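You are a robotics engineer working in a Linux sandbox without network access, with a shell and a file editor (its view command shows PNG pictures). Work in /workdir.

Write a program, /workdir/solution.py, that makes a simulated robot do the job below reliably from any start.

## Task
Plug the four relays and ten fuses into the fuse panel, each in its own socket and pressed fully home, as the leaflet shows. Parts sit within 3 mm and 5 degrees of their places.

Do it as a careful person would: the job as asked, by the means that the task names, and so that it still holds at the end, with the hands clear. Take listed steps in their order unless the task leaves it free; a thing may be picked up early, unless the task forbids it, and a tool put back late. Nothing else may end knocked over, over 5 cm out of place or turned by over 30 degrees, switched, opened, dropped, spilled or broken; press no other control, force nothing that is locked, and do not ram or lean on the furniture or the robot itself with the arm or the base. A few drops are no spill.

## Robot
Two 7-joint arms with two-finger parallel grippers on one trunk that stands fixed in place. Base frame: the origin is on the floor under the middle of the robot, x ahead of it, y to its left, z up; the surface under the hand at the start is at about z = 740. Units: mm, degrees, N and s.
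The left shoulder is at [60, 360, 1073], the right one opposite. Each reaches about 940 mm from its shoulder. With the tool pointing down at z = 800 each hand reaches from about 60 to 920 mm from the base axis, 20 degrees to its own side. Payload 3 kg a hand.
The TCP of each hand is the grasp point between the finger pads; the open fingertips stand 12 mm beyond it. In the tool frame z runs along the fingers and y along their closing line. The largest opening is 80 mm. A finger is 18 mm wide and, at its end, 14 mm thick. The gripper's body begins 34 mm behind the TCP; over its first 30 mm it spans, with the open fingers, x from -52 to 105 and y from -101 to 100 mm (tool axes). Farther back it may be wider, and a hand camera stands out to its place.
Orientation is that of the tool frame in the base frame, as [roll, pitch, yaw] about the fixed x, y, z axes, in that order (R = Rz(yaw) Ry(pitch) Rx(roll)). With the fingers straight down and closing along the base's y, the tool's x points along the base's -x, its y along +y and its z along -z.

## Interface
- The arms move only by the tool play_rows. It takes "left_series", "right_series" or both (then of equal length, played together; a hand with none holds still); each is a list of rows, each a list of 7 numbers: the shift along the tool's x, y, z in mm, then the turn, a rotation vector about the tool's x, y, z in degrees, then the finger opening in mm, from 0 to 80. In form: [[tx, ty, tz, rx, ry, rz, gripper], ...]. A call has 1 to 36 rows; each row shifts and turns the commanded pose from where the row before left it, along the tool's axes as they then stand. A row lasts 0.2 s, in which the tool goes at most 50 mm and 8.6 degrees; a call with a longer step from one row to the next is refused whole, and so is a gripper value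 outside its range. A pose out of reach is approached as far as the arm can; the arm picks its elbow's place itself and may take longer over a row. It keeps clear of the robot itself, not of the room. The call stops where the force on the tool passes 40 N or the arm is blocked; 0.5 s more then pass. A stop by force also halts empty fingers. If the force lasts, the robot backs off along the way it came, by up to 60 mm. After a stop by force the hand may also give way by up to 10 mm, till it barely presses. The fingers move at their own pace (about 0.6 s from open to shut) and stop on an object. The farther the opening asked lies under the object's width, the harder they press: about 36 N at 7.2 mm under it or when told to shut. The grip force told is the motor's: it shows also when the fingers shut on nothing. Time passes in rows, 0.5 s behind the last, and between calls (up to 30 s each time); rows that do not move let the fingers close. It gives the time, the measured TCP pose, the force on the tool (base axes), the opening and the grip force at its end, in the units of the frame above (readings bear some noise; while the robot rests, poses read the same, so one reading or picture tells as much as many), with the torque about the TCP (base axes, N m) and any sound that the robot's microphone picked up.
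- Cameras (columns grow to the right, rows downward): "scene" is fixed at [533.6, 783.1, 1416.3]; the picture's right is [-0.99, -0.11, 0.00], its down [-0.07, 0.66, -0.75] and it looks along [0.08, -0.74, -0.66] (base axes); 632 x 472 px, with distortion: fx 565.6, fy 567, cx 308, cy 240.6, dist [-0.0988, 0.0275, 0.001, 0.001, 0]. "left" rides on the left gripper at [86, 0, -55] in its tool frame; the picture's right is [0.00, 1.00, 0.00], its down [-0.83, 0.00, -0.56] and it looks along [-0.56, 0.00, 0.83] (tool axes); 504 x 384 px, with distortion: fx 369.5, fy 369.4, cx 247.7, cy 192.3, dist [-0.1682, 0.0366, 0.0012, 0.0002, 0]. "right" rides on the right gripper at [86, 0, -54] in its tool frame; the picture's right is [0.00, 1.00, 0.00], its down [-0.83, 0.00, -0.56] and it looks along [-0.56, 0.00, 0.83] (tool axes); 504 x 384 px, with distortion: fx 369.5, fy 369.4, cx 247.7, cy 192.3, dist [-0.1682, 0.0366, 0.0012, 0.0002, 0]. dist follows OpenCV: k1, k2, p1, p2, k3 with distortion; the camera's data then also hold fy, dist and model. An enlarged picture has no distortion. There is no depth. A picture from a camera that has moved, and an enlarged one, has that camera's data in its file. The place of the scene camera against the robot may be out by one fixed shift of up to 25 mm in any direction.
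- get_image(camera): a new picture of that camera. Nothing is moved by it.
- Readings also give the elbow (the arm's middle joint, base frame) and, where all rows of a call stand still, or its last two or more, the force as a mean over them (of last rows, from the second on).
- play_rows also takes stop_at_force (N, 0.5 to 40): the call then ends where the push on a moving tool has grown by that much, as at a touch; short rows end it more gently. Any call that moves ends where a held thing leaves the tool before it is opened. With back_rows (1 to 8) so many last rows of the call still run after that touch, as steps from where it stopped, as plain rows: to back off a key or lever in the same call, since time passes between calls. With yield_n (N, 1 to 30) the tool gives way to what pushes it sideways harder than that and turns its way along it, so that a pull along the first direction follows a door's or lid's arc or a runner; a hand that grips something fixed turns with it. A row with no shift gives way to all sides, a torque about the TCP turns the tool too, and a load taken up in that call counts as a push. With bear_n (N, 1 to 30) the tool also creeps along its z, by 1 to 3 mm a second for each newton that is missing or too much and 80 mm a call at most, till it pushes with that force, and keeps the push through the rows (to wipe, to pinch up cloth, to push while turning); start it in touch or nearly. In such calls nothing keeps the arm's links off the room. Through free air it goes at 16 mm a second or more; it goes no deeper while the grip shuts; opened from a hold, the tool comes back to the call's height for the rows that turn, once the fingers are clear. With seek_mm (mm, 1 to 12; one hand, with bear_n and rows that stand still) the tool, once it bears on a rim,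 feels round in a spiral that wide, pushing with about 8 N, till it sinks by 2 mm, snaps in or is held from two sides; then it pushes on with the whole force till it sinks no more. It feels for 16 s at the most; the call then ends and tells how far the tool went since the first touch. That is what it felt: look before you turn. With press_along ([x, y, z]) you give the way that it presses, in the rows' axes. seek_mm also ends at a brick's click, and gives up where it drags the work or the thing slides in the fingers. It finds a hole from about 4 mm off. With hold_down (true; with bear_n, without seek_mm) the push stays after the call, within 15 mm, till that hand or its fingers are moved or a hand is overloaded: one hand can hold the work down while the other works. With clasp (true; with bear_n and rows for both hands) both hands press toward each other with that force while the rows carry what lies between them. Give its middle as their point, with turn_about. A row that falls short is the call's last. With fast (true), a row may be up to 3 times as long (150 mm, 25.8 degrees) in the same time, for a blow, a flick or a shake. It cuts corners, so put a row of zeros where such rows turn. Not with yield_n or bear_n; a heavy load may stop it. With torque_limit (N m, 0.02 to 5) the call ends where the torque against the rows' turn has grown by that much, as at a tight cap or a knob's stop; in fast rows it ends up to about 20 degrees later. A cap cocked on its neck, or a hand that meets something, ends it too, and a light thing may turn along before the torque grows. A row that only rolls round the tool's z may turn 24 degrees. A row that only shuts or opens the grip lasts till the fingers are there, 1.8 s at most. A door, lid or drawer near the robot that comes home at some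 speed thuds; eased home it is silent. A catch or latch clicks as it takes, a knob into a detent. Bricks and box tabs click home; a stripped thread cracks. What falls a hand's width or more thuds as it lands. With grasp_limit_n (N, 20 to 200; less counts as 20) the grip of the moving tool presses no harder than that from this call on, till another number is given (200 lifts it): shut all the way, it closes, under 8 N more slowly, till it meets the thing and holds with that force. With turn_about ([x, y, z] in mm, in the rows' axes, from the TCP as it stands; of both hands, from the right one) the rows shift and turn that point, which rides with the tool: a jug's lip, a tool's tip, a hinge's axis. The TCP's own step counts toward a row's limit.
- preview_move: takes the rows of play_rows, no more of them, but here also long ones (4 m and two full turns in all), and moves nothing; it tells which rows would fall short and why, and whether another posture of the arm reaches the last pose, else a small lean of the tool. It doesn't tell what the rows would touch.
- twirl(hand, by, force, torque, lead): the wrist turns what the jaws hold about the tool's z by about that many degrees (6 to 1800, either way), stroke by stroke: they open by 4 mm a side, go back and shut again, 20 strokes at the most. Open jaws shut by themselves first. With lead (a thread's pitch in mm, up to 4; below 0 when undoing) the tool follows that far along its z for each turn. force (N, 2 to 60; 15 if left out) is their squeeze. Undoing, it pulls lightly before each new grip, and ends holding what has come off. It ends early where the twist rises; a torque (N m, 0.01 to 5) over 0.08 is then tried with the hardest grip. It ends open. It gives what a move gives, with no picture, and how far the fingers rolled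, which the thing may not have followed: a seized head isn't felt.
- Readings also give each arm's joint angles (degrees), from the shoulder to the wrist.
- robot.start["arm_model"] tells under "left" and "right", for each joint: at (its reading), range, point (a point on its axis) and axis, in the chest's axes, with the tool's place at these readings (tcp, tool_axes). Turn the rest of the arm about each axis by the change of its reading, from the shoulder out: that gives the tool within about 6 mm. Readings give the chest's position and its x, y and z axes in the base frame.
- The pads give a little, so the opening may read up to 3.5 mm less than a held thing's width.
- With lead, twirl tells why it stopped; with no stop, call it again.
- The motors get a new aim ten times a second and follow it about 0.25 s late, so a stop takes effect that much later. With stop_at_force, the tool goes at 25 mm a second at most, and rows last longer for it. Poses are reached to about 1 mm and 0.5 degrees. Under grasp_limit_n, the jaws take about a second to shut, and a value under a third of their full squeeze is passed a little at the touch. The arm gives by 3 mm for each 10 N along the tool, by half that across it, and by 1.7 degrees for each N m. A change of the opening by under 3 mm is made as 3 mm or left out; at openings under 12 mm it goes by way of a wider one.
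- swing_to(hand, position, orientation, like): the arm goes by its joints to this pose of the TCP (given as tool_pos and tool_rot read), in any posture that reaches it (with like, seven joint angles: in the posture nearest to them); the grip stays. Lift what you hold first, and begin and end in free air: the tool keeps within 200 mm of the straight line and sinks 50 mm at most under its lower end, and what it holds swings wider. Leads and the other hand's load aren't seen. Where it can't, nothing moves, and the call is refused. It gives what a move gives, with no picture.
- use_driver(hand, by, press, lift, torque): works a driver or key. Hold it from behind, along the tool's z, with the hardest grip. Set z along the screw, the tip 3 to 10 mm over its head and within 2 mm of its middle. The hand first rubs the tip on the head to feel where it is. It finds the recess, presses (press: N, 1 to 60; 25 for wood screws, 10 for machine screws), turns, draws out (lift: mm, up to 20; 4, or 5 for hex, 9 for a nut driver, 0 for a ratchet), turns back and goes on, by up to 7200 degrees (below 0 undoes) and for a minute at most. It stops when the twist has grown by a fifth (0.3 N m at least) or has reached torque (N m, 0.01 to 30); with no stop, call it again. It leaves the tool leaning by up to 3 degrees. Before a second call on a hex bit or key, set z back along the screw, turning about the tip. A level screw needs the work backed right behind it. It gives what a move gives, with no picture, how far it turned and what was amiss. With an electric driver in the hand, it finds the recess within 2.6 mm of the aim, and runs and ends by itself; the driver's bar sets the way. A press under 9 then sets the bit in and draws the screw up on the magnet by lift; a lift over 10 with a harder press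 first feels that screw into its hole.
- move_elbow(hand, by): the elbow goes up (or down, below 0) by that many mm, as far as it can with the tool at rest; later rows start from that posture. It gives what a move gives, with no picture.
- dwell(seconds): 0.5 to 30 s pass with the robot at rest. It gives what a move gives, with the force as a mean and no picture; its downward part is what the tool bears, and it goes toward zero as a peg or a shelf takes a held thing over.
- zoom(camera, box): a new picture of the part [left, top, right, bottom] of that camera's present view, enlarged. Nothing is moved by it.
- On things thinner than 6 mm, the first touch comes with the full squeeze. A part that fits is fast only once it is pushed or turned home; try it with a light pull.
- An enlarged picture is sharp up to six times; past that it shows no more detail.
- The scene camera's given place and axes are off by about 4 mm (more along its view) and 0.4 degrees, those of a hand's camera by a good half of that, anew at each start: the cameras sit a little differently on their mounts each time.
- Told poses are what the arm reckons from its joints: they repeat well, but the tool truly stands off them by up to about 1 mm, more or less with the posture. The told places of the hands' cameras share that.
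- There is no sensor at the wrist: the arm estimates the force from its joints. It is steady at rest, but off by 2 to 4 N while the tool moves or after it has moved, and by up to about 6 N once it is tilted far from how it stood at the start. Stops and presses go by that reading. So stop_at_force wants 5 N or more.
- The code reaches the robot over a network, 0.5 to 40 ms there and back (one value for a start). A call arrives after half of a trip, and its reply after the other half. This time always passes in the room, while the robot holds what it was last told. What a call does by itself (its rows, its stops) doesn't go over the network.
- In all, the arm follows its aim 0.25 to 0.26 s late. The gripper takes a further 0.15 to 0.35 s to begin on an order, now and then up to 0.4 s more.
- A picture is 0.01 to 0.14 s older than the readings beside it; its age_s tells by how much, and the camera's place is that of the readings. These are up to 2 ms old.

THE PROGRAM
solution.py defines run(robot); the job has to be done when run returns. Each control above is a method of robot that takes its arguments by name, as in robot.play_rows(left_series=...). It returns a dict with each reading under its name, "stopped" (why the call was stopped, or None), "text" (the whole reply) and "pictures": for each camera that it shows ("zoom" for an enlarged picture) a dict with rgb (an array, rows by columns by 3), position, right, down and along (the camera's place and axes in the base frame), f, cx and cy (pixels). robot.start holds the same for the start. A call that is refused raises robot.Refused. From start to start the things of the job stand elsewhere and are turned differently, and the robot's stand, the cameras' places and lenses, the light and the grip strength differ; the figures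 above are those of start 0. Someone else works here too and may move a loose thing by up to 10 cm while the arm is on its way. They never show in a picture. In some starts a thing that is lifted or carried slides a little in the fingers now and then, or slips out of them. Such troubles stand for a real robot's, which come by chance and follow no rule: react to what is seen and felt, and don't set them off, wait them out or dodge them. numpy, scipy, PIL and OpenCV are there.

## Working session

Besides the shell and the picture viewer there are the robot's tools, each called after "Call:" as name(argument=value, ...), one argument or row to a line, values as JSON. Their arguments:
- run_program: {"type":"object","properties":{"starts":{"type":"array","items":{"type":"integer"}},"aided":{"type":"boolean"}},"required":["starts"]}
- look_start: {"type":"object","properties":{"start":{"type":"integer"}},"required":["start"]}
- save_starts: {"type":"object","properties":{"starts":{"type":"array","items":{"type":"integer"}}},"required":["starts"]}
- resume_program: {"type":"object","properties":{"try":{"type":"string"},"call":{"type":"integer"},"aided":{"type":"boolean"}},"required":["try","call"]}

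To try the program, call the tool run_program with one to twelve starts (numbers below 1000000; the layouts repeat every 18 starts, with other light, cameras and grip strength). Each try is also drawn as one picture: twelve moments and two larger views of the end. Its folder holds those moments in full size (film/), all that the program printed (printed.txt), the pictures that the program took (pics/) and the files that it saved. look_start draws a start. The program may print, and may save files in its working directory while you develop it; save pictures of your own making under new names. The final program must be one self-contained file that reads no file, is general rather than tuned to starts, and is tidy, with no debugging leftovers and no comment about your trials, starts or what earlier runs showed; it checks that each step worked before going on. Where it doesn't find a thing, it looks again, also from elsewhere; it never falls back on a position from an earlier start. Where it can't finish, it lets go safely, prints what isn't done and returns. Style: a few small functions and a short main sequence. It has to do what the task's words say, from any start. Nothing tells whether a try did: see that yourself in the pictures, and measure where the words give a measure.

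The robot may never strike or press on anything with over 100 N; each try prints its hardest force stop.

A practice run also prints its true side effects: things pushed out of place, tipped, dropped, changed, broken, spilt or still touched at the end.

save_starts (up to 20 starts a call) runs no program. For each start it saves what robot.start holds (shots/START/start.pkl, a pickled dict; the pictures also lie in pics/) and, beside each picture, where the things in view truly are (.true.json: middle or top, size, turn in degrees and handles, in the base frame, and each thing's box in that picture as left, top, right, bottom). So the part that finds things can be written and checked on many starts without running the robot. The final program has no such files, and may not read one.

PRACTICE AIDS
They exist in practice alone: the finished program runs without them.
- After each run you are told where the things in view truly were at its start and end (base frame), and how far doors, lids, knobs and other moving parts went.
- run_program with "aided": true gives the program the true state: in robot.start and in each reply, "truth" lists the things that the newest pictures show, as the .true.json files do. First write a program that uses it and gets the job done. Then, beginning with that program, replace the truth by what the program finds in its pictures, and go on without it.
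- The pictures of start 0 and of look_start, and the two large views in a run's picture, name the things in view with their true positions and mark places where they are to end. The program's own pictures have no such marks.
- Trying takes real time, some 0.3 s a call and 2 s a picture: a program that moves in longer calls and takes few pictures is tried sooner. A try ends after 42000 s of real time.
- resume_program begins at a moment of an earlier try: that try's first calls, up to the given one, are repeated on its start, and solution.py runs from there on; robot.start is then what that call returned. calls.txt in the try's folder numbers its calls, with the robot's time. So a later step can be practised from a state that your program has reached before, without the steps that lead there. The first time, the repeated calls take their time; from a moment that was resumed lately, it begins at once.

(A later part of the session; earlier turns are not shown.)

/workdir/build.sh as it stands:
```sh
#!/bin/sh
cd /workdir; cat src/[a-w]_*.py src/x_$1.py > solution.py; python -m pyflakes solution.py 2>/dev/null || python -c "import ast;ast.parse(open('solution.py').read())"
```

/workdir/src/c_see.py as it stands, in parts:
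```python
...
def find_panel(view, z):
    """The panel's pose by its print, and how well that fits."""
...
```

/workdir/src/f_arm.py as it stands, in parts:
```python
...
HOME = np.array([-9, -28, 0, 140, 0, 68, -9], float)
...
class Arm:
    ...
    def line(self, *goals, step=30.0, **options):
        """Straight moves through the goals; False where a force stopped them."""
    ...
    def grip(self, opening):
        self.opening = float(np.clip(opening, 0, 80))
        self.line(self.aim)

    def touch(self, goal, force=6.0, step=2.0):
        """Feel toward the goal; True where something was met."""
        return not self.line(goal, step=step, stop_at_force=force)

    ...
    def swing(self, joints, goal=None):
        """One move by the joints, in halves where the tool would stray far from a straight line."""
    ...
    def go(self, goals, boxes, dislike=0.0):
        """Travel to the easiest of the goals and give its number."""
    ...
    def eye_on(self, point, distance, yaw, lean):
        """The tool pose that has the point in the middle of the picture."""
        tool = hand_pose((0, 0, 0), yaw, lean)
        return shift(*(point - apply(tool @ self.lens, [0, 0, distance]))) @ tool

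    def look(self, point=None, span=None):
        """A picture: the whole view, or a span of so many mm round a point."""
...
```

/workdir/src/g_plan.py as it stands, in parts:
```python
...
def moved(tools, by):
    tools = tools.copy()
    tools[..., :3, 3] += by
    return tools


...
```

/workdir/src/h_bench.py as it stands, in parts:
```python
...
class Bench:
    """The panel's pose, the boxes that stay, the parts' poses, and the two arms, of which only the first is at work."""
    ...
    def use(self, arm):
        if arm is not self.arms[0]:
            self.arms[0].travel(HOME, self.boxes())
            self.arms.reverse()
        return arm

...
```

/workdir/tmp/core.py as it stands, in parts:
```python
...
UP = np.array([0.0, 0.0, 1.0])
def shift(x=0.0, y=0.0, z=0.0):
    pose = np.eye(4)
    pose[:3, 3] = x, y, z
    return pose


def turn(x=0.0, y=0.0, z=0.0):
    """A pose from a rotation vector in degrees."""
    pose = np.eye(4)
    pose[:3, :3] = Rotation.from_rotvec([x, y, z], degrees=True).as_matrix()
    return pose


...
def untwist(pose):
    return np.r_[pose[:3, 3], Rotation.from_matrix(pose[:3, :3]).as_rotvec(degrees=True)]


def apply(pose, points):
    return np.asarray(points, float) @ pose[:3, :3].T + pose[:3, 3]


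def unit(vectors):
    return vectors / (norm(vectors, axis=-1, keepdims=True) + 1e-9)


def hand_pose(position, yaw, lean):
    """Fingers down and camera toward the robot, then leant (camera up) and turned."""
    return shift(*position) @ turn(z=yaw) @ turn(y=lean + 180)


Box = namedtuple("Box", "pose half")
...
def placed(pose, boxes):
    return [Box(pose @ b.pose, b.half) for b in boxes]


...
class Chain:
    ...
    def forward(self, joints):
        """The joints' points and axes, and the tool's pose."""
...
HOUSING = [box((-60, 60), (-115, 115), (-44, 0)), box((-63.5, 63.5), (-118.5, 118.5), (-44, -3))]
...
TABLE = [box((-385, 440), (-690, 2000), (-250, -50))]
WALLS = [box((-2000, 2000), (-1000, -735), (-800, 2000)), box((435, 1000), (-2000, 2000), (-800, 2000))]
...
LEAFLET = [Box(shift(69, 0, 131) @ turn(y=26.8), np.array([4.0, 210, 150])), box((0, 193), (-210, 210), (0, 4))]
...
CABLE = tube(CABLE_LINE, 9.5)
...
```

Call:
run_program(
  starts=[8,15,11],
  aided=true,
)

```text
start 8: the program ran to its end; ended at 2119 s after 1088 calls; force stops 1, the hardest at 40 N; side effects: none; picture: runs/018_start8/film.png
truly, at the start (base frame, mm): black relay middle [580.0, 471.0, 754.0], turned 147.0 degrees; green relay middle [390.0, 239.0, 754.0], turned 24.0 degrees; grey relay middle [719.0, 278.0, 754.0], turned 79.0 degrees; yellow relay middle [690.0, 479.0, 754.0], turned -63.0 degrees; blue maxi fuse middle [706.0, -67.0, 744.0], turned 175.0 degrees; orange maxi fuse middle [743.0, -167.0, 744.0], turned -8.0 degrees; green maxi fuse middle [648.0, -290.0, 744.0], turned -157.0 degrees; red maxi fuse middle [452.0, -292.0, 744.0], turned 101.0 degrees; yellow blade fuse middle [666.0, -147.0, 743.0], turned 166.0 degrees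; red blade fuse middle [392.0, -83.0, 743.0], turned -104.0 degrees; green blade fuse middle [459.0, -220.0, 743.0], turned -84.0 degrees; brown blade fuse middle [459.0, -49.0, 743.0], turned 66.0 degrees; purple blade fuse middle [417.0, 50.0, 743.0], turned -146.0 degrees; fuse holder middle [585.0, -175.0, 749.0], turned -90.0 degrees; relay holder middle [585.0, 355.0, 749.0], turned -90.0 degrees; leaflet middle [860.0, 213.0, 873.0], turned -89.0 degrees
truly, at the end (base frame, mm): black relay middle [619.0, 178.0, 797.0], turned -90.0 degrees; green relay middle [619.0, 126.0, 797.0], turned -90.0 degrees; grey relay middle [619.0, 74.0, 797.0], turned -90.0 degrees; yellow relay middle [619.0, 22.0, 797.0], turned -90.0 degrees; blue maxi fuse middle [561.0, 192.0, 795.0], turned -90.0 degrees; orange maxi fuse middle [561.0, 166.0, 795.0], turned -90.0 degrees; green maxi fuse middle [561.0, 140.0, 795.0], turned -90.0 degrees; red maxi fuse middle [561.0, 114.0, 795.0], turned -90.0 degrees; yellow blade fuse middle [561.0, 85.0, 798.0], turned -90.0 degrees; red blade fuse middle [561.0, 65.0, 793.0], turned -90.0 degrees; green blade fuse middle [561.0, 49.0, 793.0], turned -90.0 degrees; brown blade fuse middle [540.0, 44.0, 793.0], turned 85.0 degrees; blue blade fuse middle [561.0, 16.0, 793.0], turned -90.0 degrees; purple blade fuse middle [561.0, 0.0, 793.0], turned -90.0 degrees; relay holder middle [585.0, 355.0, 749.0], turned -90.0 degrees
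3]
 shut 17.8 [-4.13 -0.    9.12]
 put True [ 0.41 -0.39  0.18] 17.8
pick blue blade fuse right lean 80.0 w 18.9 moved [ 0.22 -0.13  0.  ] -0.37 1.5 0.96
 touch True False [ 0.61 -0.42 -1.4 ]
 shut 18.2 [-4.74  0.   16.92]
 ref [ 0.24 -0.3   1.21] [ 1.2 -1.1 -0.3]
 sight [-0.27 -0.3  -0.34] 0.89 79 part [ 0.03 -2.13 -1.46 -0.73 -0.11 -0.03] 0.36 0.86
 probe (0, 0) [-0.63  0.52] depth 0.91 True [ 1.6 -1.1  0.2]
 probe (0, 0) [-1.13  0.42] depth 0.71 True [ 1.1  0.1 -0.5]
 probe (0, 0.8) [-0.93  1.42] depth 1.01 True [ 2.1 -0.3  2.2]
 push [-0.02  0.33 -0.05 -0.36  0.2   0.3 ] False [-6.  -3.3 26. ] snap 17.9
 press 0.22 [ 0.7 -2.9  1.2] None
pick purple blade fuse right lean 0.0 w 18.9 moved [-9.    0.78 -0.02] -13.94 0.63 0.72
 touch True False [ 0.06 -0.49 -0.92]
 shut 17.8 [7.94 0.   9.13]
 put True [0.72 0.03 0.18] 17.8
pick purple blade fuse right lean 80.0 w 18.9 moved [-0.48 -0.21 -0.01] -0.28 1.54 0.9
 touch True True [ 0.49  0.06 -1.38]
 shut 18.1 [-4.7   0.   17.24]
 ref [ 0.01 -0.48  0.19] [-0.4 -1.5  0.5]
 sight [-0.4  -0.33 -0.08] 0.96 45 part [ 0.02 -0.12 -0.24 -0.79 -0.02 -0.04] 0.49 0.9
 probe (0, 0) [-0.84  0.64] depth 1.28 True [-0.8 -1.4  0.4]
 push [-0.51 -4.36  2.5  -0.59  0.46  0.1 ] False [-7.2 -0.8 27.9] None 18.2
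 press 3.42 [ 1.5 -0.7  4.8] None
 press 2.12 [-5.4 11.5 28.9] None
purple blade fuse: it is not home
inspect purple blade fuse [561.21   3.98 806.07] [-0.15  0.01 -0.99] 1.34 0.69
drag purple blade fuse right [561.21   3.98 831.62 -68.88 166.3    0.  ] [ -0. -55.   0.] False [ 0.19 -0.88 -4.22]
 dragged [  0.29 -55.48  -5.92] [ 1.5  0.2 -0.2] None
inspect purple blade fuse [560.58   3.95 806.83] [ 0.   -0.02 -1.  ] 1.42 0.63
pick purple blade fuse right lean 80.0 w 18.9 moved [ 0.71 -4.27 -0.01] -0.16 0.73 0.52
purple blade fuse: it is not where it was
inspect purple blade fuse [560.85   4.   799.35] [0.04 0.   1.  ] 1.24 0.95
pick purple blade fuse right lean 0.0 w 18.9 moved [ 0.12 -0.1   0.01] 0.65 0.69 0.65
 touch False False [ 0.19 -0.8  -0.06]
 shut 18.2 [-3.9   0.   15.14]
 ref [ 0.61 -0.2  -1.18] [ 3.1 -0.2 -0.1]
 sight [-0.31 -0.16 -0.31] 0.97 39 part [0.02 1.73 0.95 1.32 0.12 0.08] 0.02 0.71
 sight [-0.31 -0.16 -0.31] 0.97 39 part [ 0.01  2.2   1.    6.77  0.07 -0.05] 0.23 0.83
 probe (0, 0) [-0.89 -0.33] depth 1.23 True [-0.6 -1.3  0.6]
 push [-0.28 -0.45 -0.43  0.04  0.06 -0.14] True [ 0.9  0.6 -0.5] snap 18.2
 press 0.11 [0.1 0.4 0.4] None








































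 [1 1 1 1 1 1 1 1 0 1 1 0 1 1]

start 15: the program ran to its end; ended at 3289 s after 1529 calls; force stops 0; side effects: none; picture: runs/018_start15/film.png
truly, at the start (base frame, mm): black relay middle [531.0, 356.0, 754.0], turned -16.0 degrees; green relay middle [544.0, 122.0, 754.0], turned 120.0 degrees; grey relay middle [583.0, 196.0, 754.0], turned -75.0 degrees; yellow relay middle [843.0, 323.0, 754.0], turned -105.0 degrees; blue maxi fuse middle [530.0, -191.0, 744.0], turned 1.0 degrees; orange maxi fuse middle [528.0, 27.0, 744.0], turned 75.0 degrees; green maxi fuse middle [564.0, -297.0, 744.0], turned -12.0 degrees; red maxi fuse middle [860.0, -264.0, 744.0], turned 44.0 degrees; yellow blade fuse middle [797.0, -231.0, 743.0], turned 79.0 degrees; red blade fuse middle [610.0, 86.0, 749.0], turned 178.0 degrees; green blade fuse middle [794.0, -99.0, 743.0], turned -96.0 degrees; brown blade fuse middle [638.0, -389.0, 743.0], turned 169.0 degrees; blue blade fuse middle [494.0, -31.0, 743.0], turned 151.0 degrees; purple blade fuse middle [560.0, -77.0, 743.0], turned 76.0 degrees; fuse holder middle [685.0, -275.0, 749.0], turned -90.0 degrees; relay holder middle [685.0, 255.0, 749.0], turned -90.0 degrees
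truly, at the end (base frame, mm): black relay middle [719.0, 78.0, 797.0], turned -90.0 degrees; green relay middle [719.0, 26.0, 797.0], turned -90.0 degrees; grey relay middle [719.0, -26.0, 797.0], turned -90.0 degrees; yellow relay middle [719.0, -78.0, 797.0], turned -90.0 degrees; blue maxi fuse middle [661.0, 92.0, 795.0], turned -90.0 degrees; orange maxi fuse middle [661.0, 66.0, 795.0], turned -90.0 degrees; green maxi fuse middle [661.0, 40.0, 795.0], turned -90.0 degrees; red maxi fuse middle [661.0, 14.0, 795.0], turned -90.0 degrees; yellow blade fuse middle [661.0, -18.0, 797.0], turned -90.0 degrees; red blade fuse middle [659.0, -41.0, 797.0], turned -82.0 degrees; green blade fuse middle [640.0, -70.0, 793.0], turned -70.0 degrees; brown blade fuse middle [639.0, -97.0, 793.0], turned -84.0 degrees; blue blade fuse middle [599.0, 468.0, 743.0], turned 151.0 degrees; purple blade fuse middle [662.0, 389.0, 743.0], turned 76.0 degrees
ect purple blade fuse [519.6   44.75 742.79] [-0.  1. -0.] 1.68 0.93
drag purple blade fuse left [519.6   44.75 756.98  23.49 178.46  -0.  ] [ 0. 55.  0.] True [ 0.1  -0.25  0.72]
 dragged [ 0.5  54.25  0.52] [ 0.9 -0.8  4.1] None
inspect purple blade fuse [520.37  99.24 742.61] [-0.  1. -0.] 1.67 0.94
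drag purple blade fuse left [520.37  99.24 756.98  46.59 173.87  -0.  ] [ 0. 55.  0.] True [ 0.53 -0.64  0.42]
 dragged [ 0.53 54.36  0.52] [ 1.8 -1.4  3.9] None
inspect purple blade fuse [520.26 154.2  742.59] [-0.  1. -0.] 1.69 0.94
drag purple blade fuse left [520.26 154.2  756.98  23.49 178.46  -0.  ] [38.89 38.89  0.  ] True [-0.16 -0.1   0.42]
 dragged [38.84 38.5   0.22] [ 1.7 -0.9  4.5] None
inspect purple blade fuse [558.82 192.68 742.47] [ 0.  1. -0.] 1.69 0.94
drag purple blade fuse left [558.82 192.68 756.98  23.49 178.46  -0.  ] [ 0. 55.  0.] True [ 0.28 -0.58  0.32]
 dragged [ 0.48 54.32  0.62] [ 1.8 -0.9  4.1] None
inspect purple blade fuse [558.86 247.81 742.9 ] [ 0.  1. -0.] 1.69 0.94
drag purple blade fuse left [558.86 247.81 756.98  23.49 178.46  -0.  ] [ 0. 55.  0.] True [0.54 0.09 0.42]
 dragged [ 1.24 54.39  0.52] [ 2.1 -1.9  5.1] None
inspect purple blade fuse [559.01 303.14 742.96] [ 0.  1. -0.] 1.71 0.94
drag purple blade fuse left [559.01 303.14 756.98   0.   180.     0.  ] [ 0. 55.  0.] True [ 0.29 -0.04  0.52]
 dragged [ 0.29 54.76  0.42] [ 3.4 -1.6  3.6] None
inspect purple blade fuse [559.42 357.96 742.66] [-0.  1. -0.] 1.69 0.94
drag purple blade fuse left [559.42 357.96 756.98  46.59 173.87  -0.  ] [47.63 27.5   0.  ] True [0.18 0.34 0.42]
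 dragged [48.28 27.14  0.32] [ 1.2 -0.9  3.2] None
inspect purple blade fuse [607.23 385.02 742.42] [-0.01  1.   -0.04] 1.6 1.0
drag purple blade fuse left [607.23 385.02 756.98   0.   180.     0.  ] [55.  0.  0.] True [0.07 0.18 0.52]
 dragged [54.57  0.68  0.32] [-0.3  0.   5.4] None
inspect purple blade fuse [661.84 385.32 742.97] [ 0.  1. -0.] 1.64 0.93
drag purple blade fuse left [661.84 385.32 756.98   0.   180.     0.  ] [-55.   0.   0.] True [-0.04  0.08  0.42]
 dragged [-53.34   0.08   0.32] [2.3 0.7 3.9] None
inspect purple blade fuse [607.45 385.28 742.88] [-0.  1. -0.] 1.65 0.94
drag purple blade fuse left [607.45 385.28 756.98   0.   180.     0.  ] [55.  0.  0.] True [ 0.85 -0.18  0.42]
 dragged [54.85  0.32  0.42] [-0.7 -0.2  4.3] None
inspect purple blade fuse [660.79 385.79 743.01] [ 0.  1. -0.] 1.64 0.93








































 [1 1 1 1 1 1 1 1 0 0 0 0 0 0]

start 11: the program ran to its end; ended at 4260 s after 1973 calls; force stops 0; side effects: none; picture: runs/018_start11/film.png
truly, at the start (base frame, mm): black relay middle [612.0, 105.0, 754.0], turned 8.0 degrees; green relay middle [588.0, 8.0, 754.0], turned -42.0 degrees; grey relay middle [867.0, 418.0, 754.0], turned -164.0 degrees; yellow relay middle [827.0, 239.0, 754.0], turned 65.0 degrees; blue maxi fuse middle [878.0, -214.0, 744.0], turned -152.0 degrees; orange maxi fuse middle [780.0, -117.0, 744.0], turned -163.0 degrees; green maxi fuse middle [823.0, 73.0, 749.0], turned 0.0 degrees; red maxi fuse middle [543.0, -75.0, 744.0], turned -122.0 degrees; yellow blade fuse middle [600.0, -247.0, 743.0], turned -57.0 degrees; red blade fuse middle [770.0, -368.0, 743.0], turned 133.0 degrees; green blade fuse middle [819.0, -29.0, 745.0], turned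 4.0 degrees; brown blade fuse middle [819.0, -337.0, 743.0], turned 82.0 degrees; blue blade fuse middle [862.0, -95.0, 743.0], turned -45.0 degrees; purple blade fuse middle [813.0, -191.0, 743.0], turned 133.0 degrees; fuse holder middle [735.0, -225.0, 749.0], turned -90.0 degrees; relay holder middle [735.0, 305.0, 749.0], turned -90.0 degrees
truly, at the end (base frame, mm): black relay middle [694.0, -34.0, 804.0], turned 85.0 degrees; green relay middle [917.0, 424.0, 758.0], turned -81.0 degrees; grey relay middle [769.0, 24.0, 797.0], turned -90.0 degrees; yellow relay middle [769.0, -28.0, 797.0], turned -90.0 degrees; blue maxi fuse middle [711.0, 142.0, 795.0], turned -90.0 degrees; orange maxi fuse middle [697.0, 8.0, 794.0], turned -85.0 degrees; green maxi fuse middle [823.0, 73.0, 749.0], turned 0.0 degrees; red maxi fuse middle [711.0, 64.0, 795.0], turned -90.0 degrees; yellow blade fuse middle [712.0, 29.0, 798.0], turned 90.0 degrees; red blade fuse middle [689.0, 92.0, 793.0], turned -78.0 degrees; green blade fuse middle [819.0, -29.0, 745.0], turned 4.0 degrees; brown blade fuse middle [689.0, 119.0, 793.0], turned -52.0 degrees; blue blade fuse middle [556.0, 429.0, 743.0], turned -2.0 degrees; purple blade fuse middle [689.0, 35.0, 793.0], turned -84.0 degrees
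se right lean 0.0 w 22.33 moved [-0.02 -0.48  0.  ] -0.44 1.58 0.91
 touch True False [ 0.34 -0.22 -0.57]
 shut 18.4 [-4.71  2.76  9.49]
 put True [ 0.33 -0.48 -0.05] 18.4
pick purple blade fuse left lean 0.0 w 19.2 moved [-0.02 -1.59  0.01] 7.43 1.49 0.98
 touch True False [-0.03  0.2  -0.73]
 shut 18.4 [-7.17  2.8   9.34]
 put False [ 0.67 -0.59  0.11] 18.4
pick purple blade fuse left lean 0.0 w 19.2 moved [-0.22  0.2   0.02] 0.44 1.78 0.99
 touch True False [ 0.39  0.27 -1.04]
 shut 18.4 [-7.67  2.8   9.01]
 put True [0.37 0.03 0.22] 18.4
pick purple blade fuse left lean 0.0 w 19.2 moved [-0.23 -0.34  0.02] -0.73 1.75 1.0
 touch True False [ 0.25  0.26 -0.94]
 shut 18.4 [-7.57  2.8   9.11]
 put True [-0.   -0.26  0.12] 18.4
pick purple blade fuse left lean 0.0 w 19.2 moved [0.04 0.28 0.02] -0.48 1.73 0.99
 touch True False [ 0.28 -0.18 -0.84]
 shut 18.4 [-7.13  2.8   9.32]
 put True [ 0.68 -0.73 -0.18] 18.4
pick purple blade fuse left lean 0.0 w 19.2 moved [-1.4   1.09  0.02] -0.6 1.72 1.0
 touch True False [ 0.62  0.18 -1.04]
 shut 18.4 [-7.49  2.8   9.12]
 put True [-0.    0.11 -0.08] 18.4
pick purple blade fuse left lean 0.0 w 19.2 moved [-0.06 -0.19  0.02] -0.33 1.71 0.98
 touch True False [ 0.3  -0.29 -1.13]
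 shut 18.4 [-7.02  2.8   8.92]
 put True [ 0.41 -0.21  0.42] 18.4
pick purple blade fuse left lean 0.0 w 19.2 moved [-0.1   0.02  0.02] -0.39 1.73 1.0
 touch True False [ 0.12 -0.29 -0.94]
 shut 18.4 [-7.12  2.8   9.11]
 put True [ 0.08  0.09 -0.08] 18.4
pick purple blade fuse left lean 0.0 w 19.2 moved [-0.13 -0.09  0.02] -0.32 1.71 0.99
 touch True False [-0.1  -0.67 -0.84]
 shut 18.4 [-7.01  2.8   9.22]
 put True [-0.13 -0.12  0.02] 18.4
pick purple blade fuse left lean 0.0 w 19.2 moved [-0.11 -0.42  0.02] 0.22 1.74 0.99
 touch True False [ 0.05  0.14 -0.94]
 shut 18.4 [-7.43  2.8   9.11]
 put True [0.16 0.17 0.02] 18.4
pick purple blade fuse left lean 0.0 w 19.2 moved [0.01 0.33 0.02] -0.49 1.72 1.0
 touch True True [-0.16 -0.07 -0.94]
 shut 18.4 [-7.33  2.8   9.11]
 put False [ 0.78 -0.42  0.02] 18.4
pick purple blade fuse left lean 0.0 w 19.2 moved [-0.28 -0.05  0.02] 0.01 1.74 0.99
 touch True False [ 0.48  0.18 -0.84]
 shut 18.4 [-7.39  2.8   9.21]
 put True [0.1  0.32 0.12] 18.4
pick purple blade fuse left lean 0.0 w 19.2 moved [-0.06  0.09  0.02] -0.01 1.73 0.99
 touch True True [ 0.24 -0.31 -0.84]
 shut 18.4 [-7.1   2.8   9.31]
 put False [ 0.59 -0.49  0.02] 18.4








































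 [0 0 1 1 1 0 0 1 0 0 0 0 0 0]
```

```bash
cd /workdir; grep -E "^pick.*lean 80|ref|sight|probe|push|press|:|drag " runs/018_start8/printed.txt | cut -c1-140 | head -130
```

```text
pick black relay right lean 80.0 w 27.9 moved [1.71 0.7  0.01] -0.88 0.4 0.84
 ref [ 0.14  0.62 -3.15] [-0.7 -1.   2.2]
 sight [-0.47 -0.45 -0.02] 1.0 20 part [ 0.06 -2.85  3.13  1.1   0.08 -0.44] 0.08 0.99
 probe (0, 0) [0.39 0.22] depth 5.08 False [-2.6 -5.2  8. ]
 push [ 0.35  0.17  0.22  0.09 -0.   -0.17] False [ -9.5 -10.3  20.8] snap 28.0
 press 0.05 [-6.4 -8.6 22.6] None
pick green relay right lean 80.0 w 27.9 moved [-1.4  -0.89 -0.02] -0.11 1.83 1.0
 ref [ 0.3  -0.05 -0.27] [ 0.3 -1.6  1.4]
 sight [-0.3  -0.49 -0.19] 1.0 25 part [ 0.13  0.13  0.07  1.26 -0.32 -0.  ] 0.9 0.97
 probe (0, 0) [-0.1   0.39] depth 5.04 True [-1.  -1.  -0.1]
 push [-0.07  0.18  0.27  0.46 -0.15 -0.22] False [-7.1 -5.5 21.5] snap 28.0
 press 0.13 [-1.2 -3.   3.6] None
pick grey relay right lean 80.0 w 27.9 moved [-0.89  0.44 -0.02] -0.06 1.8 1.0
 ref [-0.03 -0.55  0.  ] [ 2.7 -2.8  0.4]
 sight [-0.5  -0.65 -0.09] 0.99 23 part [ 0.09  0.15 -0.12  1.09 -0.27 -0.25] 0.63 0.98
 probe (0, 0) [0.15 0.52] depth 4.86 True [0.6 0.1 0.2]
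 push [ 0.25  0.38 -0.05  0.18 -0.2   0.2 ] False [-9.3 -8.2 24. ] snap 28.0
 press 0.14 [-0.6 -2.7  1.4] None
yellow relay: the arm was stopped on its way
pick yellow relay left lean 80.0 w 27.9 moved [ 1.48 -2.28  0.06] 0.37 1.81 0.98
 ref [ 0.13 -0.38 -1.27] [-0.2 -1.6 -0.6]
 sight [-0.09 -0.44 -0.22] 1.0 29 part [-1.39  0.13  1.06  0.21 -0.1   0.19] 1.07 1.0
 probe (0, 0) [-0.1   0.29] depth 4.11 True [-0.7 -2.1  0.9]
 push [-0.12  0.04 -0.1   0.06 -0.4   0.18] False [-8.5  2.8 23.7] snap 28.0
 press 0.26 [-0.1 -1.6  0.7] None
pick blue maxi fuse right lean 80.0 w 28.9 moved [-0.45  0.42 -0.03] -0.16 1.76 0.94
 ref [-0.12  0.23  0.14] [ 0.4 -1.1  1.5]
 sight [-0.55 -0.45  0.03] 1.0 41 part [-0.04  0.09 -0.11 -0.43 -0.26 -0.18] 0.49 0.81
 probe (0, 0) [-0.11  0.05] depth 6.13 True [ 0.1 -0.9  1.8]
 push [-0.45 -0.04 -0.19 -0.33  0.04 -0.03] False [-7.4 -9.2 21.3] snap 28.3
 press -0.24 [-3.8 -7.6 19.8] None
pick orange maxi fuse right lean 80.0 w 28.9 moved [ 0.63 -0.45 -0.02] -0.23 1.73 0.95
 ref [-0.07  0.62  0.11] [ 0.4 -1.1  0.6]
 sight [-0.62  0.    0.01] 1.0 50 part [-0.01 -0.1  -0.1  -1.84  0.05  0.03] 0.52 0.85
 probe (0, 0) [-0.49 -0.08] depth 5.07 True [ 1.  -0.9  0. ]
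 push [-0.57 -0.31  0.75 -0.26  0.08  0.01] False [-10.  -11.9  20.6] snap 28.3
 press -0.3 [-6.2 -5.9 22.1] None
pick green maxi fuse right lean 80.0 w 28.9 moved [-1.04 -0.29 -0.01] 0.33 1.73 0.95
 ref [ 0.03 -0.29 -0.31] [ 1.  -0.8 -0.8]
 sight [-0.72 -0.24 -0.05] 1.0 48 part [-0.05 -0.13  0.27 -1.79 -0.16  0.05] 0.49 0.81
 probe (0, 0) [-0.64 -0.12] depth 6.67 True [ 1.6 -1.7  0.2]
 push [-0.44 -0.21 -0.21 -0.61  0.03  0.05] False [ -8.  -10.4  23.3] snap 28.3
 press 0.05 [-0.7 -1.4  2.6] None
pick red maxi fuse right lean 80.0 w 28.9 moved [ 0.31  0.28 -0.  ] -0.11 1.77 0.97
 ref [ 0.11  0.5  -0.04] [ 0.1 -1.9  1.4]
 sight [-0.55 -0.14 -0.24] 1.0 43 part [-0.04 -0.3  -0.15 -1.62  0.07 -0.01] 0.54 0.86
 probe (0, 0) [-0.45 -0.36] depth 6.41 True [ 1.9 -0.6  0.4]
 push [-0.47 -0.28  0.13 -0.45  0.33 -0.03] False [-6.2 -5.8 22.8] snap 28.3
 press 0.23 [ 1.8 -0.9 -0.7] None
pick yellow blade fuse right lean 80.0 w 18.9 moved [-1.92 -0.66  0.  ] 0.0 1.53 0.9
 ref [0.38 0.29 0.02] [ 1.4 -2.4  0.7]
 sight [-0.39 -0.29 -0.1 ] 1.0 72 part [-0.09 -0.11 -0.1   0.25 -0.05  0.01] 0.75 0.93
 probe (0, 0) [-0.34 -0.03] depth 1.47 True [ 1.1 -0.3  0.5]
 push [-0.39 -3.63  3.01 -0.57  0.52  0.21] False [-5.9  0.9 24.2] None 18.2
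 press 4.33 [-0.9 -0.4  4.1] None
 press 1.23 [-0.2 11.3 24.1] None
yellow blade fuse: it is not home
pick yellow blade fuse right lean 80.0 w 18.9 moved [-8.92 -0.79  0.  ] -1.34 0.81 0.91
 ref [ 0.52  0.4  -0.42] [ 0.2 -1.9  0.8]
 sight [-0.58 -0.22 -0.12] 1.0 72 part [-0.02  0.04  0.31 -0.09 -0.06  0.  ] 0.68 0.87
 probe (0, 0) [-0.35 -0.45] depth 1.01 True [ 1.2 -1.6  0.5]
 push [-0.45 -3.65  3.18 -0.7   0.36  0.5 ] False [-5.4 -1.5 27.5] None 18.2
 press 4.85 [ 0.7 -3.3  3.9] None
 press 2.75 [-6.5  2.2 31.2] None
yellow blade fuse: it is not home
drag yellow blade fuse left [561.11  88.32 835.28   0.   180.     0.  ] [-38.89 -38.89   0.  ] False [-0.11 -0.12 -4.08]
drag yellow blade fuse left [561.04  88.33 835.16   0.   180.     0.  ] [-38.89 -38.89   0.  ] False [ 0.06 -0.43 -3.86]
drag yellow blade fuse left [560.76  88.85 831.41   0.   180.     0.  ] [-38.89 -38.89   0.  ] False [-0.06 -0.55 -3.51]
drag yellow blade fuse left [560.7   88.51 834.06   0.   180.     0.  ] [-38.89 -38.89   0.  ] False [ 0.2  -0.11 -3.56]
drag yellow blade fuse left [560.69  88.57 834.3    0.   180.     0.  ] [-38.89 -38.89   0.  ] False [-0.39 -0.47 -3.9 ]
drag yellow blade fuse left [560.78  88.44 834.41   0.   180.     0.  ] [-38.89 -38.89   0.  ] False [ 0.32 -0.14 -3.41]
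drag yellow blade fuse left [561.22  89.24 833.2    0.   180.     0.  ] [-38.89 -38.89   0.  ] False [ 0.18 -0.14 -4.1 ]
drag yellow blade fuse left [561.34  88.76 834.01   0.   180.     0.  ] [-38.89 -38.89   0.  ] False [-0.14 -0.06 -4.01]
drag yellow blade fuse left [560.75  88.7  834.3    0.   180.     0.  ] [-38.89 -38.89   0.  ] False [ 0.15 -0.6  -3.7 ]
drag yellow blade fuse left [560.88  88.56 833.69   0.   180.     0.  ] [-38.89 -38.89   0.  ] False [ 0.42 -0.06 -3.99]
pick red blade fuse right lean 80.0 w 18.9 moved [0.02 0.41 0.  ] -0.34 1.48 0.9
 ref [-0.3  0.2 -0.1] [1.9 0.4 0.6]
 sight [-0.57 -0.13 -0.05] 1.0 74 part [ 0.   -0.37  0.1  -0.26  0.16  0.09] 0.59 0.87
 probe (0, 0) [-0.86  0.03] depth 1.51 True [ 1.4 -0.1  1.2]
 push [-0.56 -2.48  1.28 -0.69  0.39  0.22] False [-5.4 -3.1 24.1] None 18.2
 press 3.67 [ 1.  -1.4  0.7] None
 press -0.13 [-7.9 -8.5 26.6] snap
pick green blade fuse right lean 80.0 w 18.9 moved [-0.77  0.22  0.  ] -0.1 1.52 0.95
 ref [ 0.14  0.09 -0.1 ] [ 1.4 -2.8  0.2]
 sight [-0.75 -0.29 -0.16] 0.93 85 part [-0.03 -0.24 -0.04 -0.36 -0.    0.02] 0.56 0.87
 probe (0, 0) [-0.52  0.1 ] depth 1.57 True [ 1.4  1.2 -1.3]
 push [-0.62 -2.41  1.72 -0.69  0.46  0.13] False [-5.6 -3.5 24.3] None 18.2
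 press 2.77 [ 1.1 -2.7  0.2] None
 press -0.23 [-7.6 -4.4 26.9] snap
brown blade fuse: it is not well between the fingers
pick brown blade fuse right lean 80.0 w 18.9 moved [-2.13 -0.84  0.01] -0.06 1.5 0.91
 ref [ 0.51  0.29 -0.21] [ 1.4 -1.9  0.4]
 sight [-0.54 -0.28 -0.48] 0.94 85 part [-0.01 -0.09 -0.15 -0.48 -0.03  0.03] 0.49 0.83
 probe (0, 0) [-0.89  0.3 ] depth 0.84 True [-0.6 -0.6  0.8]
 probe (0, 0) [-0.69  0.2 ] depth 0.84 True [0.5 0.4 0.6]
 probe (0, 0.8) [-0.75  1.84] depth 1.14 True [ 1.7 -0.8  0.6]
 push [-0.67 -0.92  2.62 -0.43  0.09  0.15] True [-0.1  0.4 -2.4] None 18.1
 press 5.15 [ 0.5 -2.   3.6] None
 press 3.45 [-9.8  1.6 31.5] None
brown blade fuse: it is not home
pick brown blade fuse right lean 80.0 w 18.9 moved [ 0.38 -1.3   0.01] -0.96 0.86 0.64
pick brown blade fuse right lean 80.0 w 18.9 moved [2.24 0.02 0.  ] 2.52 0.7 0.45
brown blade fuse: it is not where it was
drag brown blade fuse left [532.17  44.05 807.36   0.   180.     0.  ] [-55.   0.   0.] True [ 0.73 -0.45  0.44]
pick brown blade fuse right lean 80.0 w 18.9 moved [0.9  0.56 0.01] -0.76 1.35 0.91
 ref [ 0.53 -0.11  0.27] [-0.9 -2.7  1.8]
 sight [-0.45 -0.19 -0.08] 0.94 84 part [ 0.02 -0.55 -0.29  0.35 -0.08 -0.07] 0.48 0.85
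 probe (0, 0) [-0.75  0.2 ] depth 1.46 True [ 0.6 -2.1  0. ]
 push [-0.74 -3.13  2.22 -0.49  0.5   0.35] False [-6.1 -1.2 27.4] None 18.2
 press 4.88 [-2.5 -2.3  3.9] None
 press 2.88 [-9.7  0.1 32.2] None
brown blade fuse: it is not home
brown blade fuse: out of reach
brown blade fuse: out of reach
drag brown blade fuse left [560.89  40.13 827.21  46.59 173.87  -0.  ] [-14.24 -53.13   0.  ] False [-0.09 -0.43 -3.91]
pick brown blade fuse right lean 80.0 w 18.9 moved [1.08 5.77 0.02] -0.42 0.87 0.71
pick brown blade fuse right lean 80.0 w 18.9 moved [ 4.94 -0.11  0.  ] 0.85 0.7 0.54
brown blade fuse: it is not where it was
pick blue blade fuse right lean 80.0 w 18.9 moved [ 0.22 -0.13  0.  ] -0.37 1.5 0.96
 ref [ 0.24 -0.3   1.21] [ 1.2 -1.1 -0.3]
 sight [-0.27 -0.3  -0.34] 0.89 79 part [ 0.03 -2.13 -1.46 -0.73 -0.11 -0.03] 0.36 0.86
 probe (0, 0) [-0.63  0.52] depth 0.91 True [ 1.6 -1.1  0.2]
 probe (0, 0) [-1.13  0.42] depth 0.71 True [ 1.1  0.1 -0.5]
 probe (0, 0.8) [-0.93  1.42] depth 1.01 True [ 2.1 -0.3  2.2]
 push [-0.02  0.33 -0.05 -0.36  0.2   0.3 ] False [-6.  -3.3 26. ] snap 17.9
 press 0.22 [ 0.7 -2.9  1.2] None
pick purple blade fuse right lean 80.0 w 18.9 moved [-0.48 -0.21 -0.01] -0.28 1.54 0.9
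 ref [ 0.01 -0.48  0.19] [-0.4 -1.5  0.5]
 sight [-0.4  -0.33 -0.08] 0.96 45 part [ 0.02 -0.12 -0.24 -0.79 -0.02 -0.04] 0.49 0.9
 probe (0, 0) [-0.84  0.64] depth 1.28 True [-0.8 -1.4  0.4]
```

```bash
cd /workdir; cat > src/x_comp.py <<'E'

import pickle
def run(robot):
    np.set_printoptions(precision=2,suppress=True,linewidth=200)
    bench=Bench(robot); bench.arms[1].swing(HOME)
    a=bench.arms[0]; out=[]
    a.go([a.eye_on(np.array([660,20,790.]),350,0,12)],[])
    v=a.look(); panel,sc=find_panel(v,790)
    bench.panel=panel=shift(*panel[:3,3])@turn(z=untwist(panel)[5])
    bench.fixed=boxes=placed(panel,HOUSING+TABLE+CABLE+WALLS)+placed(panel@shift(170,0,-50),[Box(LEAFLET[0].pose,np.array([4.,400,150]))])
    for a in list(bench.arms):
        bench.use(a)
        for y,yaw in ((-60,90),(60,-90),(0,0)):
            try: a.go([hand_pose(apply(panel,[0,y,12+20]),yaw,0)],boxes)
            except Trouble: continue
            a.grip(0); a.touch(moved(a.aim,-30*UP)); base=a.aim; p0=a.pose
            r=unit((a.pose[:3,3]-a.chain.points[1])*[1,1,0]); t=np.cross(UP,r)
            for dr,dt in ((0,0),(-3,0),(-6,0),(-3,2),(-3,-2)):
                g=moved(base,dr*r+dt*t-9*UP)
                a.line(g,g,g,g,step=2)
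                out.append((a.hand,a.joints,a.aim,a.pose,a.force,p0,a.stopped,a.chain.forward(a.joints[None])))
                a.line(moved(base,2*UP),step=3); a.line(base)
            a.line(moved(a.aim,50*UP))
    pickle.dump(out,open('comp.pkl','wb'))
E
./build.sh comp; grep -vE "^ (touch|shut)" runs/018_start11/printed.txt | cut -c1-130 | sed -n '1,75p'
```

```text
cal [ 86.08   0.56 -59.27 -26.69 -26.68  87.15] [734.81  49.47 790.58  -0.    -0.    -0.17]
cal [ 85.15   0.11 -52.75 -26.84 -26.72  87.13] [734.45  49.58 790.42  -0.    -0.    -0.28]
inspect grey relay [872.3  419.23 753.31] [-0. -1. -0.] 1.88 0.85
inspect yellow relay [825.36 234.23 754.57] [ 1.   -0.03 -0.  ] 2.01 0.8
inspect black relay [605.94 104.03 754.92] [-0.01 -1.    0.03] 2.25 0.94
inspect green maxi fuse [826.93  77.23 748.59] [ 0.16  0.98 -0.14] 1.55 0.85
inspect green relay [582.93  11.68 754.66] [-0.   -1.    0.03] 2.1 0.94
inspect green blade fuse [822.21 -29.28 744.63] [ 0.01  0.96 -0.27] 1.03 1.0
inspect red maxi fuse [545.86 -70.14 745.56] [-0.03  1.    0.  ] 1.89 0.99
inspect blue blade fuse [859.75 -92.2  743.47] [ 0.  1. -0.] 1.52 0.91
inspect orange maxi fuse [ 786.4  -115.77  744.96] [-0.01  1.   -0.01] 2.05 1.0
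inspect purple blade fuse [ 815.08 -193.34  743.48] [-0.02  1.   -0.  ] 1.78 1.0
inspect blue maxi fuse [ 883.74 -210.49  744.67] [-0.  1. -0.] 1.89 0.99
inspect yellow blade fuse [ 597.63 -244.33  743.44] [-0.  1. -0.] 1.76 0.99
inspect brown blade fuse [ 818.67 -340.18  744.37] [0.02 1.   0.  ] 1.59 0.97
inspect red blade fuse [ 771.83 -370.78  743.69] [-0.  1.  0.] 1.78 1.0
pick black relay right lean 0.0 w 27.9 moved [ 0.65  0.13 -0.05] 0.08 1.61 0.96
 put True [ 0.31  0.79 -0.11] 28.1
inspect black relay [692.39 -34.6  801.1 ] [-0.   -1.   -0.01] 1.22 0.96
pick black relay left lean 80.0 w 27.9 moved [2.33 1.08 0.02] -0.82 0.45 0.68
black relay: it found no way there; nothing moved
inspect black relay [474.34 179.63 754.4 ] [ 0.   -1.    0.03] 1.93 0.93
pick black relay left lean 0.0 w 27.9 moved [-0.14  0.71 -0.07] -0.01 1.9 0.94
 put True [ 0.36 -0.29 -0.03] 28.1
inspect black relay [691.88 -35.15 800.97] [-0.   -1.   -0.01] 1.14 0.91
pick black relay left lean 80.0 w 27.9 moved [2.14 0.83 0.01] -0.87 0.45 0.67
black relay: it found no way there; nothing moved
inspect black relay [476.38 177.73 754.32] [ 0.   -1.    0.03] 1.87 0.92
pick black relay left lean 0.0 w 27.9 moved [ 0.14  0.37 -0.06] -0.02 1.9 0.93
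 put True [ 0.49 -0.01 -0.12] 28.1
inspect black relay [692.26 -34.69 801.34] [-0. -1. -0.] 1.25 0.96
pick black relay left lean 80.0 w 27.9 moved [2.2  1.15 0.02] -0.82 0.45 0.63
black relay: it found no way there; nothing moved
inspect black relay [475.37 178.94 754.44] [ 0.01 -1.    0.02] 2.18 0.91
drag black relay right [475.37 178.94 779.12 -46.59 173.87   0.  ] [55.  0.  0.] True [0.73 0.66 1.28]
 dragged [55.13  0.76  1.38] [-1.1 -0.1  1.8] None
inspect black relay [528.44 179.03 754.31] [ 0.   -1.    0.02] 1.93 0.92
pick black relay left lean 0.0 w 27.9 moved [ 0.    0.55 -0.08] 0.01 1.94 0.95
 put True [ 0.42  0.23 -0.14] 28.1
inspect black relay [692.16 -34.68 801.37] [-0. -1. -0.] 1.24 0.95
pick black relay left lean 80.0 w 27.9 moved [2.   0.13 0.03] 0.25 0.44 0.64
black relay: it found no way there; nothing moved
inspect black relay [477.96 176.88 754.2 ] [ 0.   -1.    0.02] 1.92 0.94
pick black relay left lean 0.0 w 27.9 moved [ 0.22  0.13 -0.06] -0.04 1.96 0.94
 put True [ 0.33 -0.39 -0.12] 28.1
inspect black relay [691.96 -34.53 801.42] [-0. -1. -0.] 1.31 0.92
pick black relay left lean 80.0 w 27.9 moved [2.42 0.35 0.02] -0.94 0.43 0.7
black relay: it found no way there; nothing moved
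inspect black relay [474.9  179.55 754.3 ] [ 0.01 -1.    0.03] 2.27 0.91
pick black relay left lean 0.0 w 27.9 moved [-0.01  0.8  -0.06] -0.02 1.97 0.94
 put False [ 0.56  0.02 -0.02] 28.1
inspect black relay [692.14 -34.75 801.13] [-0. -1. -0.] 1.19 0.94
pick black relay left lean 80.0 w 27.9 moved [2.62 0.07 0.02] 0.17 0.43 0.57
black relay: it is not where it was
inspect black relay [691.75 -34.72 801.44] [ 0. -1. -0.] 1.21 0.93
drag black relay right [ 691.75  -34.72  826.17 -109.58  142.8     0.  ] [55.  0.  0.] True [0.75 0.62 4.33]
 dragged [54.85  0.42  1.73] [-1.2  1.2 -2.7] None
inspect black relay [688.76 -33.54 801.03] [-0.   -1.   -0.01] 1.0 0.86
pick green relay right lean 0.0 w 27.9 moved [ 0.74 -0.1  -0.04] -0.04 2.0 0.97
 put True [ 0.64 -0.09  0.01] 28.1
inspect green relay [692.79  21.95 804.73] [ 0.01 -1.    0.03] 1.99 0.89
pick green relay right lean 70.0 w 27.9 moved [-0.22  0.14  0.07] 0.31 1.99 1.0
 ref [ 0.72  0.05 -0.04] [ 1.2  0.3 -1.4]
 sight [0.47 0.1  0.18] 0.97 31 part [ 0.04 -1.    0.22 -0.28  0.11 -0.1 ] 0.79 1.0
 probe (0, 0) [ 0.54 -0.05] depth 0.79 True [ 1.3 -1.1 -2.1]
 probe (0, 0) [ 0.84 -0.15] depth 0.79 True [ 1.3 -0.3 -1. ]
 probe (0, 0.8) [0.93 1.15] depth -0.01 True [ 1.2 -0.2 -0.5]
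 probe (0, -0.8) [ 0.14 -0.52] depth 4.99 True [ 1.4  0.3 -0.5]
 push [ 0.2  -0.59 -0.07  0.34  0.19 -0.04] False [-11.1  -5.3  18.9] snap 28.1
 press 1.5 [ 0.6  1.3 -1.2] None
 press 0.9 [ 1.2  0.6 -1.1] None
green relay: it is not home
inspect green relay [768.65  76.28 806.78] [ 0. -0. -1.] 1.54 0.49
drag green relay left [768.65  76.28 842.23 -23.49 178.46   0.  ] [-14.24  53.13   0.  ] False [ 0.45  0.02 -4.43]
 dragged [-14.35  53.32  -6.13] [-2.9  1.1 -1. ] None
```

Call:
run_program(
  starts=[8,11],
)

```text
start 8: the program ran to its end; ended at 153 s after 100 calls; force stops 0; side effects: none; picture: runs/019_start8/film.png
truly, at the start (base frame, mm): black relay middle [580.0, 471.0, 754.0], turned 147.0 degrees; green relay middle [390.0, 239.0, 754.0], turned 24.0 degrees; grey relay middle [719.0, 278.0, 754.0], turned 79.0 degrees; yellow relay middle [690.0, 479.0, 754.0], turned -63.0 degrees; blue maxi fuse middle [706.0, -67.0, 744.0], turned 175.0 degrees; orange maxi fuse middle [743.0, -167.0, 744.0], turned -8.0 degrees; green maxi fuse middle [648.0, -290.0, 744.0], turned -157.0 degrees; red maxi fuse middle [452.0, -292.0, 744.0], turned 101.0 degrees; yellow blade fuse middle [666.0, -147.0, 743.0], turned 166.0 degrees; red blade fuse middle [392.0, -83.0, 743.0], turned -104.0 degrees; green blade fuse middle [459.0, -220.0, 743.0], turned -84.0 degrees; brown blade fuse middle [459.0, -49.0, 743.0], turned 66.0 degrees; purple blade fuse middle [417.0, 50.0, 743.0], turned -146.0 degrees; fuse holder middle [585.0, -175.0, 749.0], turned -90.0 degrees; relay holder middle [585.0, 355.0, 749.0], turned -90.0 degrees; leaflet middle [860.0, 213.0, 873.0], turned -89.0 degrees
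truly, at the end (base frame, mm): black relay middle [580.0, 471.0, 754.0], turned 147.0 degrees; green relay middle [390.0, 239.0, 754.0], turned 24.0 degrees; grey relay middle [719.0, 278.0, 754.0], turned 79.0 degrees; yellow relay middle [690.0, 479.0, 754.0], turned -63.0 degrees; blue maxi fuse middle [706.0, -67.0, 744.0], turned 175.0 degrees; orange maxi fuse middle [743.0, -167.0, 744.0], turned -8.0 degrees; green maxi fuse middle [648.0, -290.0, 744.0], turned -157.0 degrees; red maxi fuse middle [452.0, -292.0, 744.0], turned 101.0 degrees; yellow blade fuse middle [666.0, -147.0, 743.0], turned 166.0 degrees; red blade fuse middle [392.0, -83.0, 743.0], turned -104.0 degrees; green blade fuse middle [459.0, -220.0, 743.0], turned -84.0 degrees; brown blade fuse middle [459.0, -49.0, 743.0], turned 66.0 degrees; blue blade fuse middle [577.0, -291.0, 743.0], turned 66.0 degrees; purple blade fuse middle [417.0, 50.0, 743.0], turned -146.0 degrees; relay holder middle [585.0, 355.0, 749.0], turned -90.0 degrees; leaflet middle [860.0, 213.0, 873.0], turned -89.0 degrees

start 11: the program ran to its end; ended at 154 s after 99 calls; force stops 0; side effects: none; picture: runs/019_start11/film.png
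truly, at the start (base frame, mm): black relay middle [612.0, 105.0, 754.0], turned 8.0 degrees; green relay middle [588.0, 8.0, 754.0], turned -42.0 degrees; grey relay middle [867.0, 418.0, 754.0], turned -164.0 degrees; yellow relay middle [827.0, 239.0, 754.0], turned 65.0 degrees; blue maxi fuse middle [878.0, -214.0, 744.0], turned -152.0 degrees; orange maxi fuse middle [780.0, -117.0, 744.0], turned -163.0 degrees; green maxi fuse middle [823.0, 73.0, 749.0], turned 0.0 degrees; red maxi fuse middle [543.0, -75.0, 744.0], turned -122.0 degrees; yellow blade fuse middle [600.0, -247.0, 743.0], turned -57.0 degrees; red blade fuse middle [770.0, -368.0, 743.0], turned 133.0 degrees; green blade fuse middle [819.0, -29.0, 745.0], turned 4.0 degrees; brown blade fuse middle [819.0, -337.0, 743.0], turned 82.0 degrees; blue blade fuse middle [862.0, -95.0, 743.0], turned -45.0 degrees; purple blade fuse middle [813.0, -191.0, 743.0], turned 133.0 degrees; fuse holder middle [735.0, -225.0, 749.0], turned -90.0 degrees; relay holder middle [735.0, 305.0, 749.0], turned -90.0 degrees
truly, at the end (base frame, mm): black relay middle [612.0, 105.0, 754.0], turned 8.0 degrees; green relay middle [588.0, 8.0, 754.0], turned -42.0 degrees; grey relay middle [867.0, 418.0, 754.0], turned -164.0 degrees; yellow relay middle [827.0, 239.0, 754.0], turned 65.0 degrees; blue maxi fuse middle [878.0, -214.0, 744.0], turned -152.0 degrees; orange maxi fuse middle [780.0, -117.0, 744.0], turned -163.0 degrees; green maxi fuse middle [823.0, 73.0, 749.0], turned 0.0 degrees; red maxi fuse middle [543.0, -75.0, 744.0], turned -122.0 degrees; yellow blade fuse middle [600.0, -247.0, 743.0], turned -57.0 degrees; red blade fuse middle [770.0, -368.0, 743.0], turned 133.0 degrees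; brown blade fuse middle [819.0, -337.0, 743.0], turned 82.0 degrees; blue blade fuse middle [862.0, -95.0, 743.0], turned -45.0 degrees; purple blade fuse middle [813.0, -191.0, 743.0], turned 133.0 degrees; leaflet middle [1008.0, 62.0, 873.0], turned -91.0 degrees; relay holder middle [735.0, 305.0, 749.0], turned -90.0 degrees; fuse holder middle [735.0, -225.0, 749.0], turned -90.0 degrees
```

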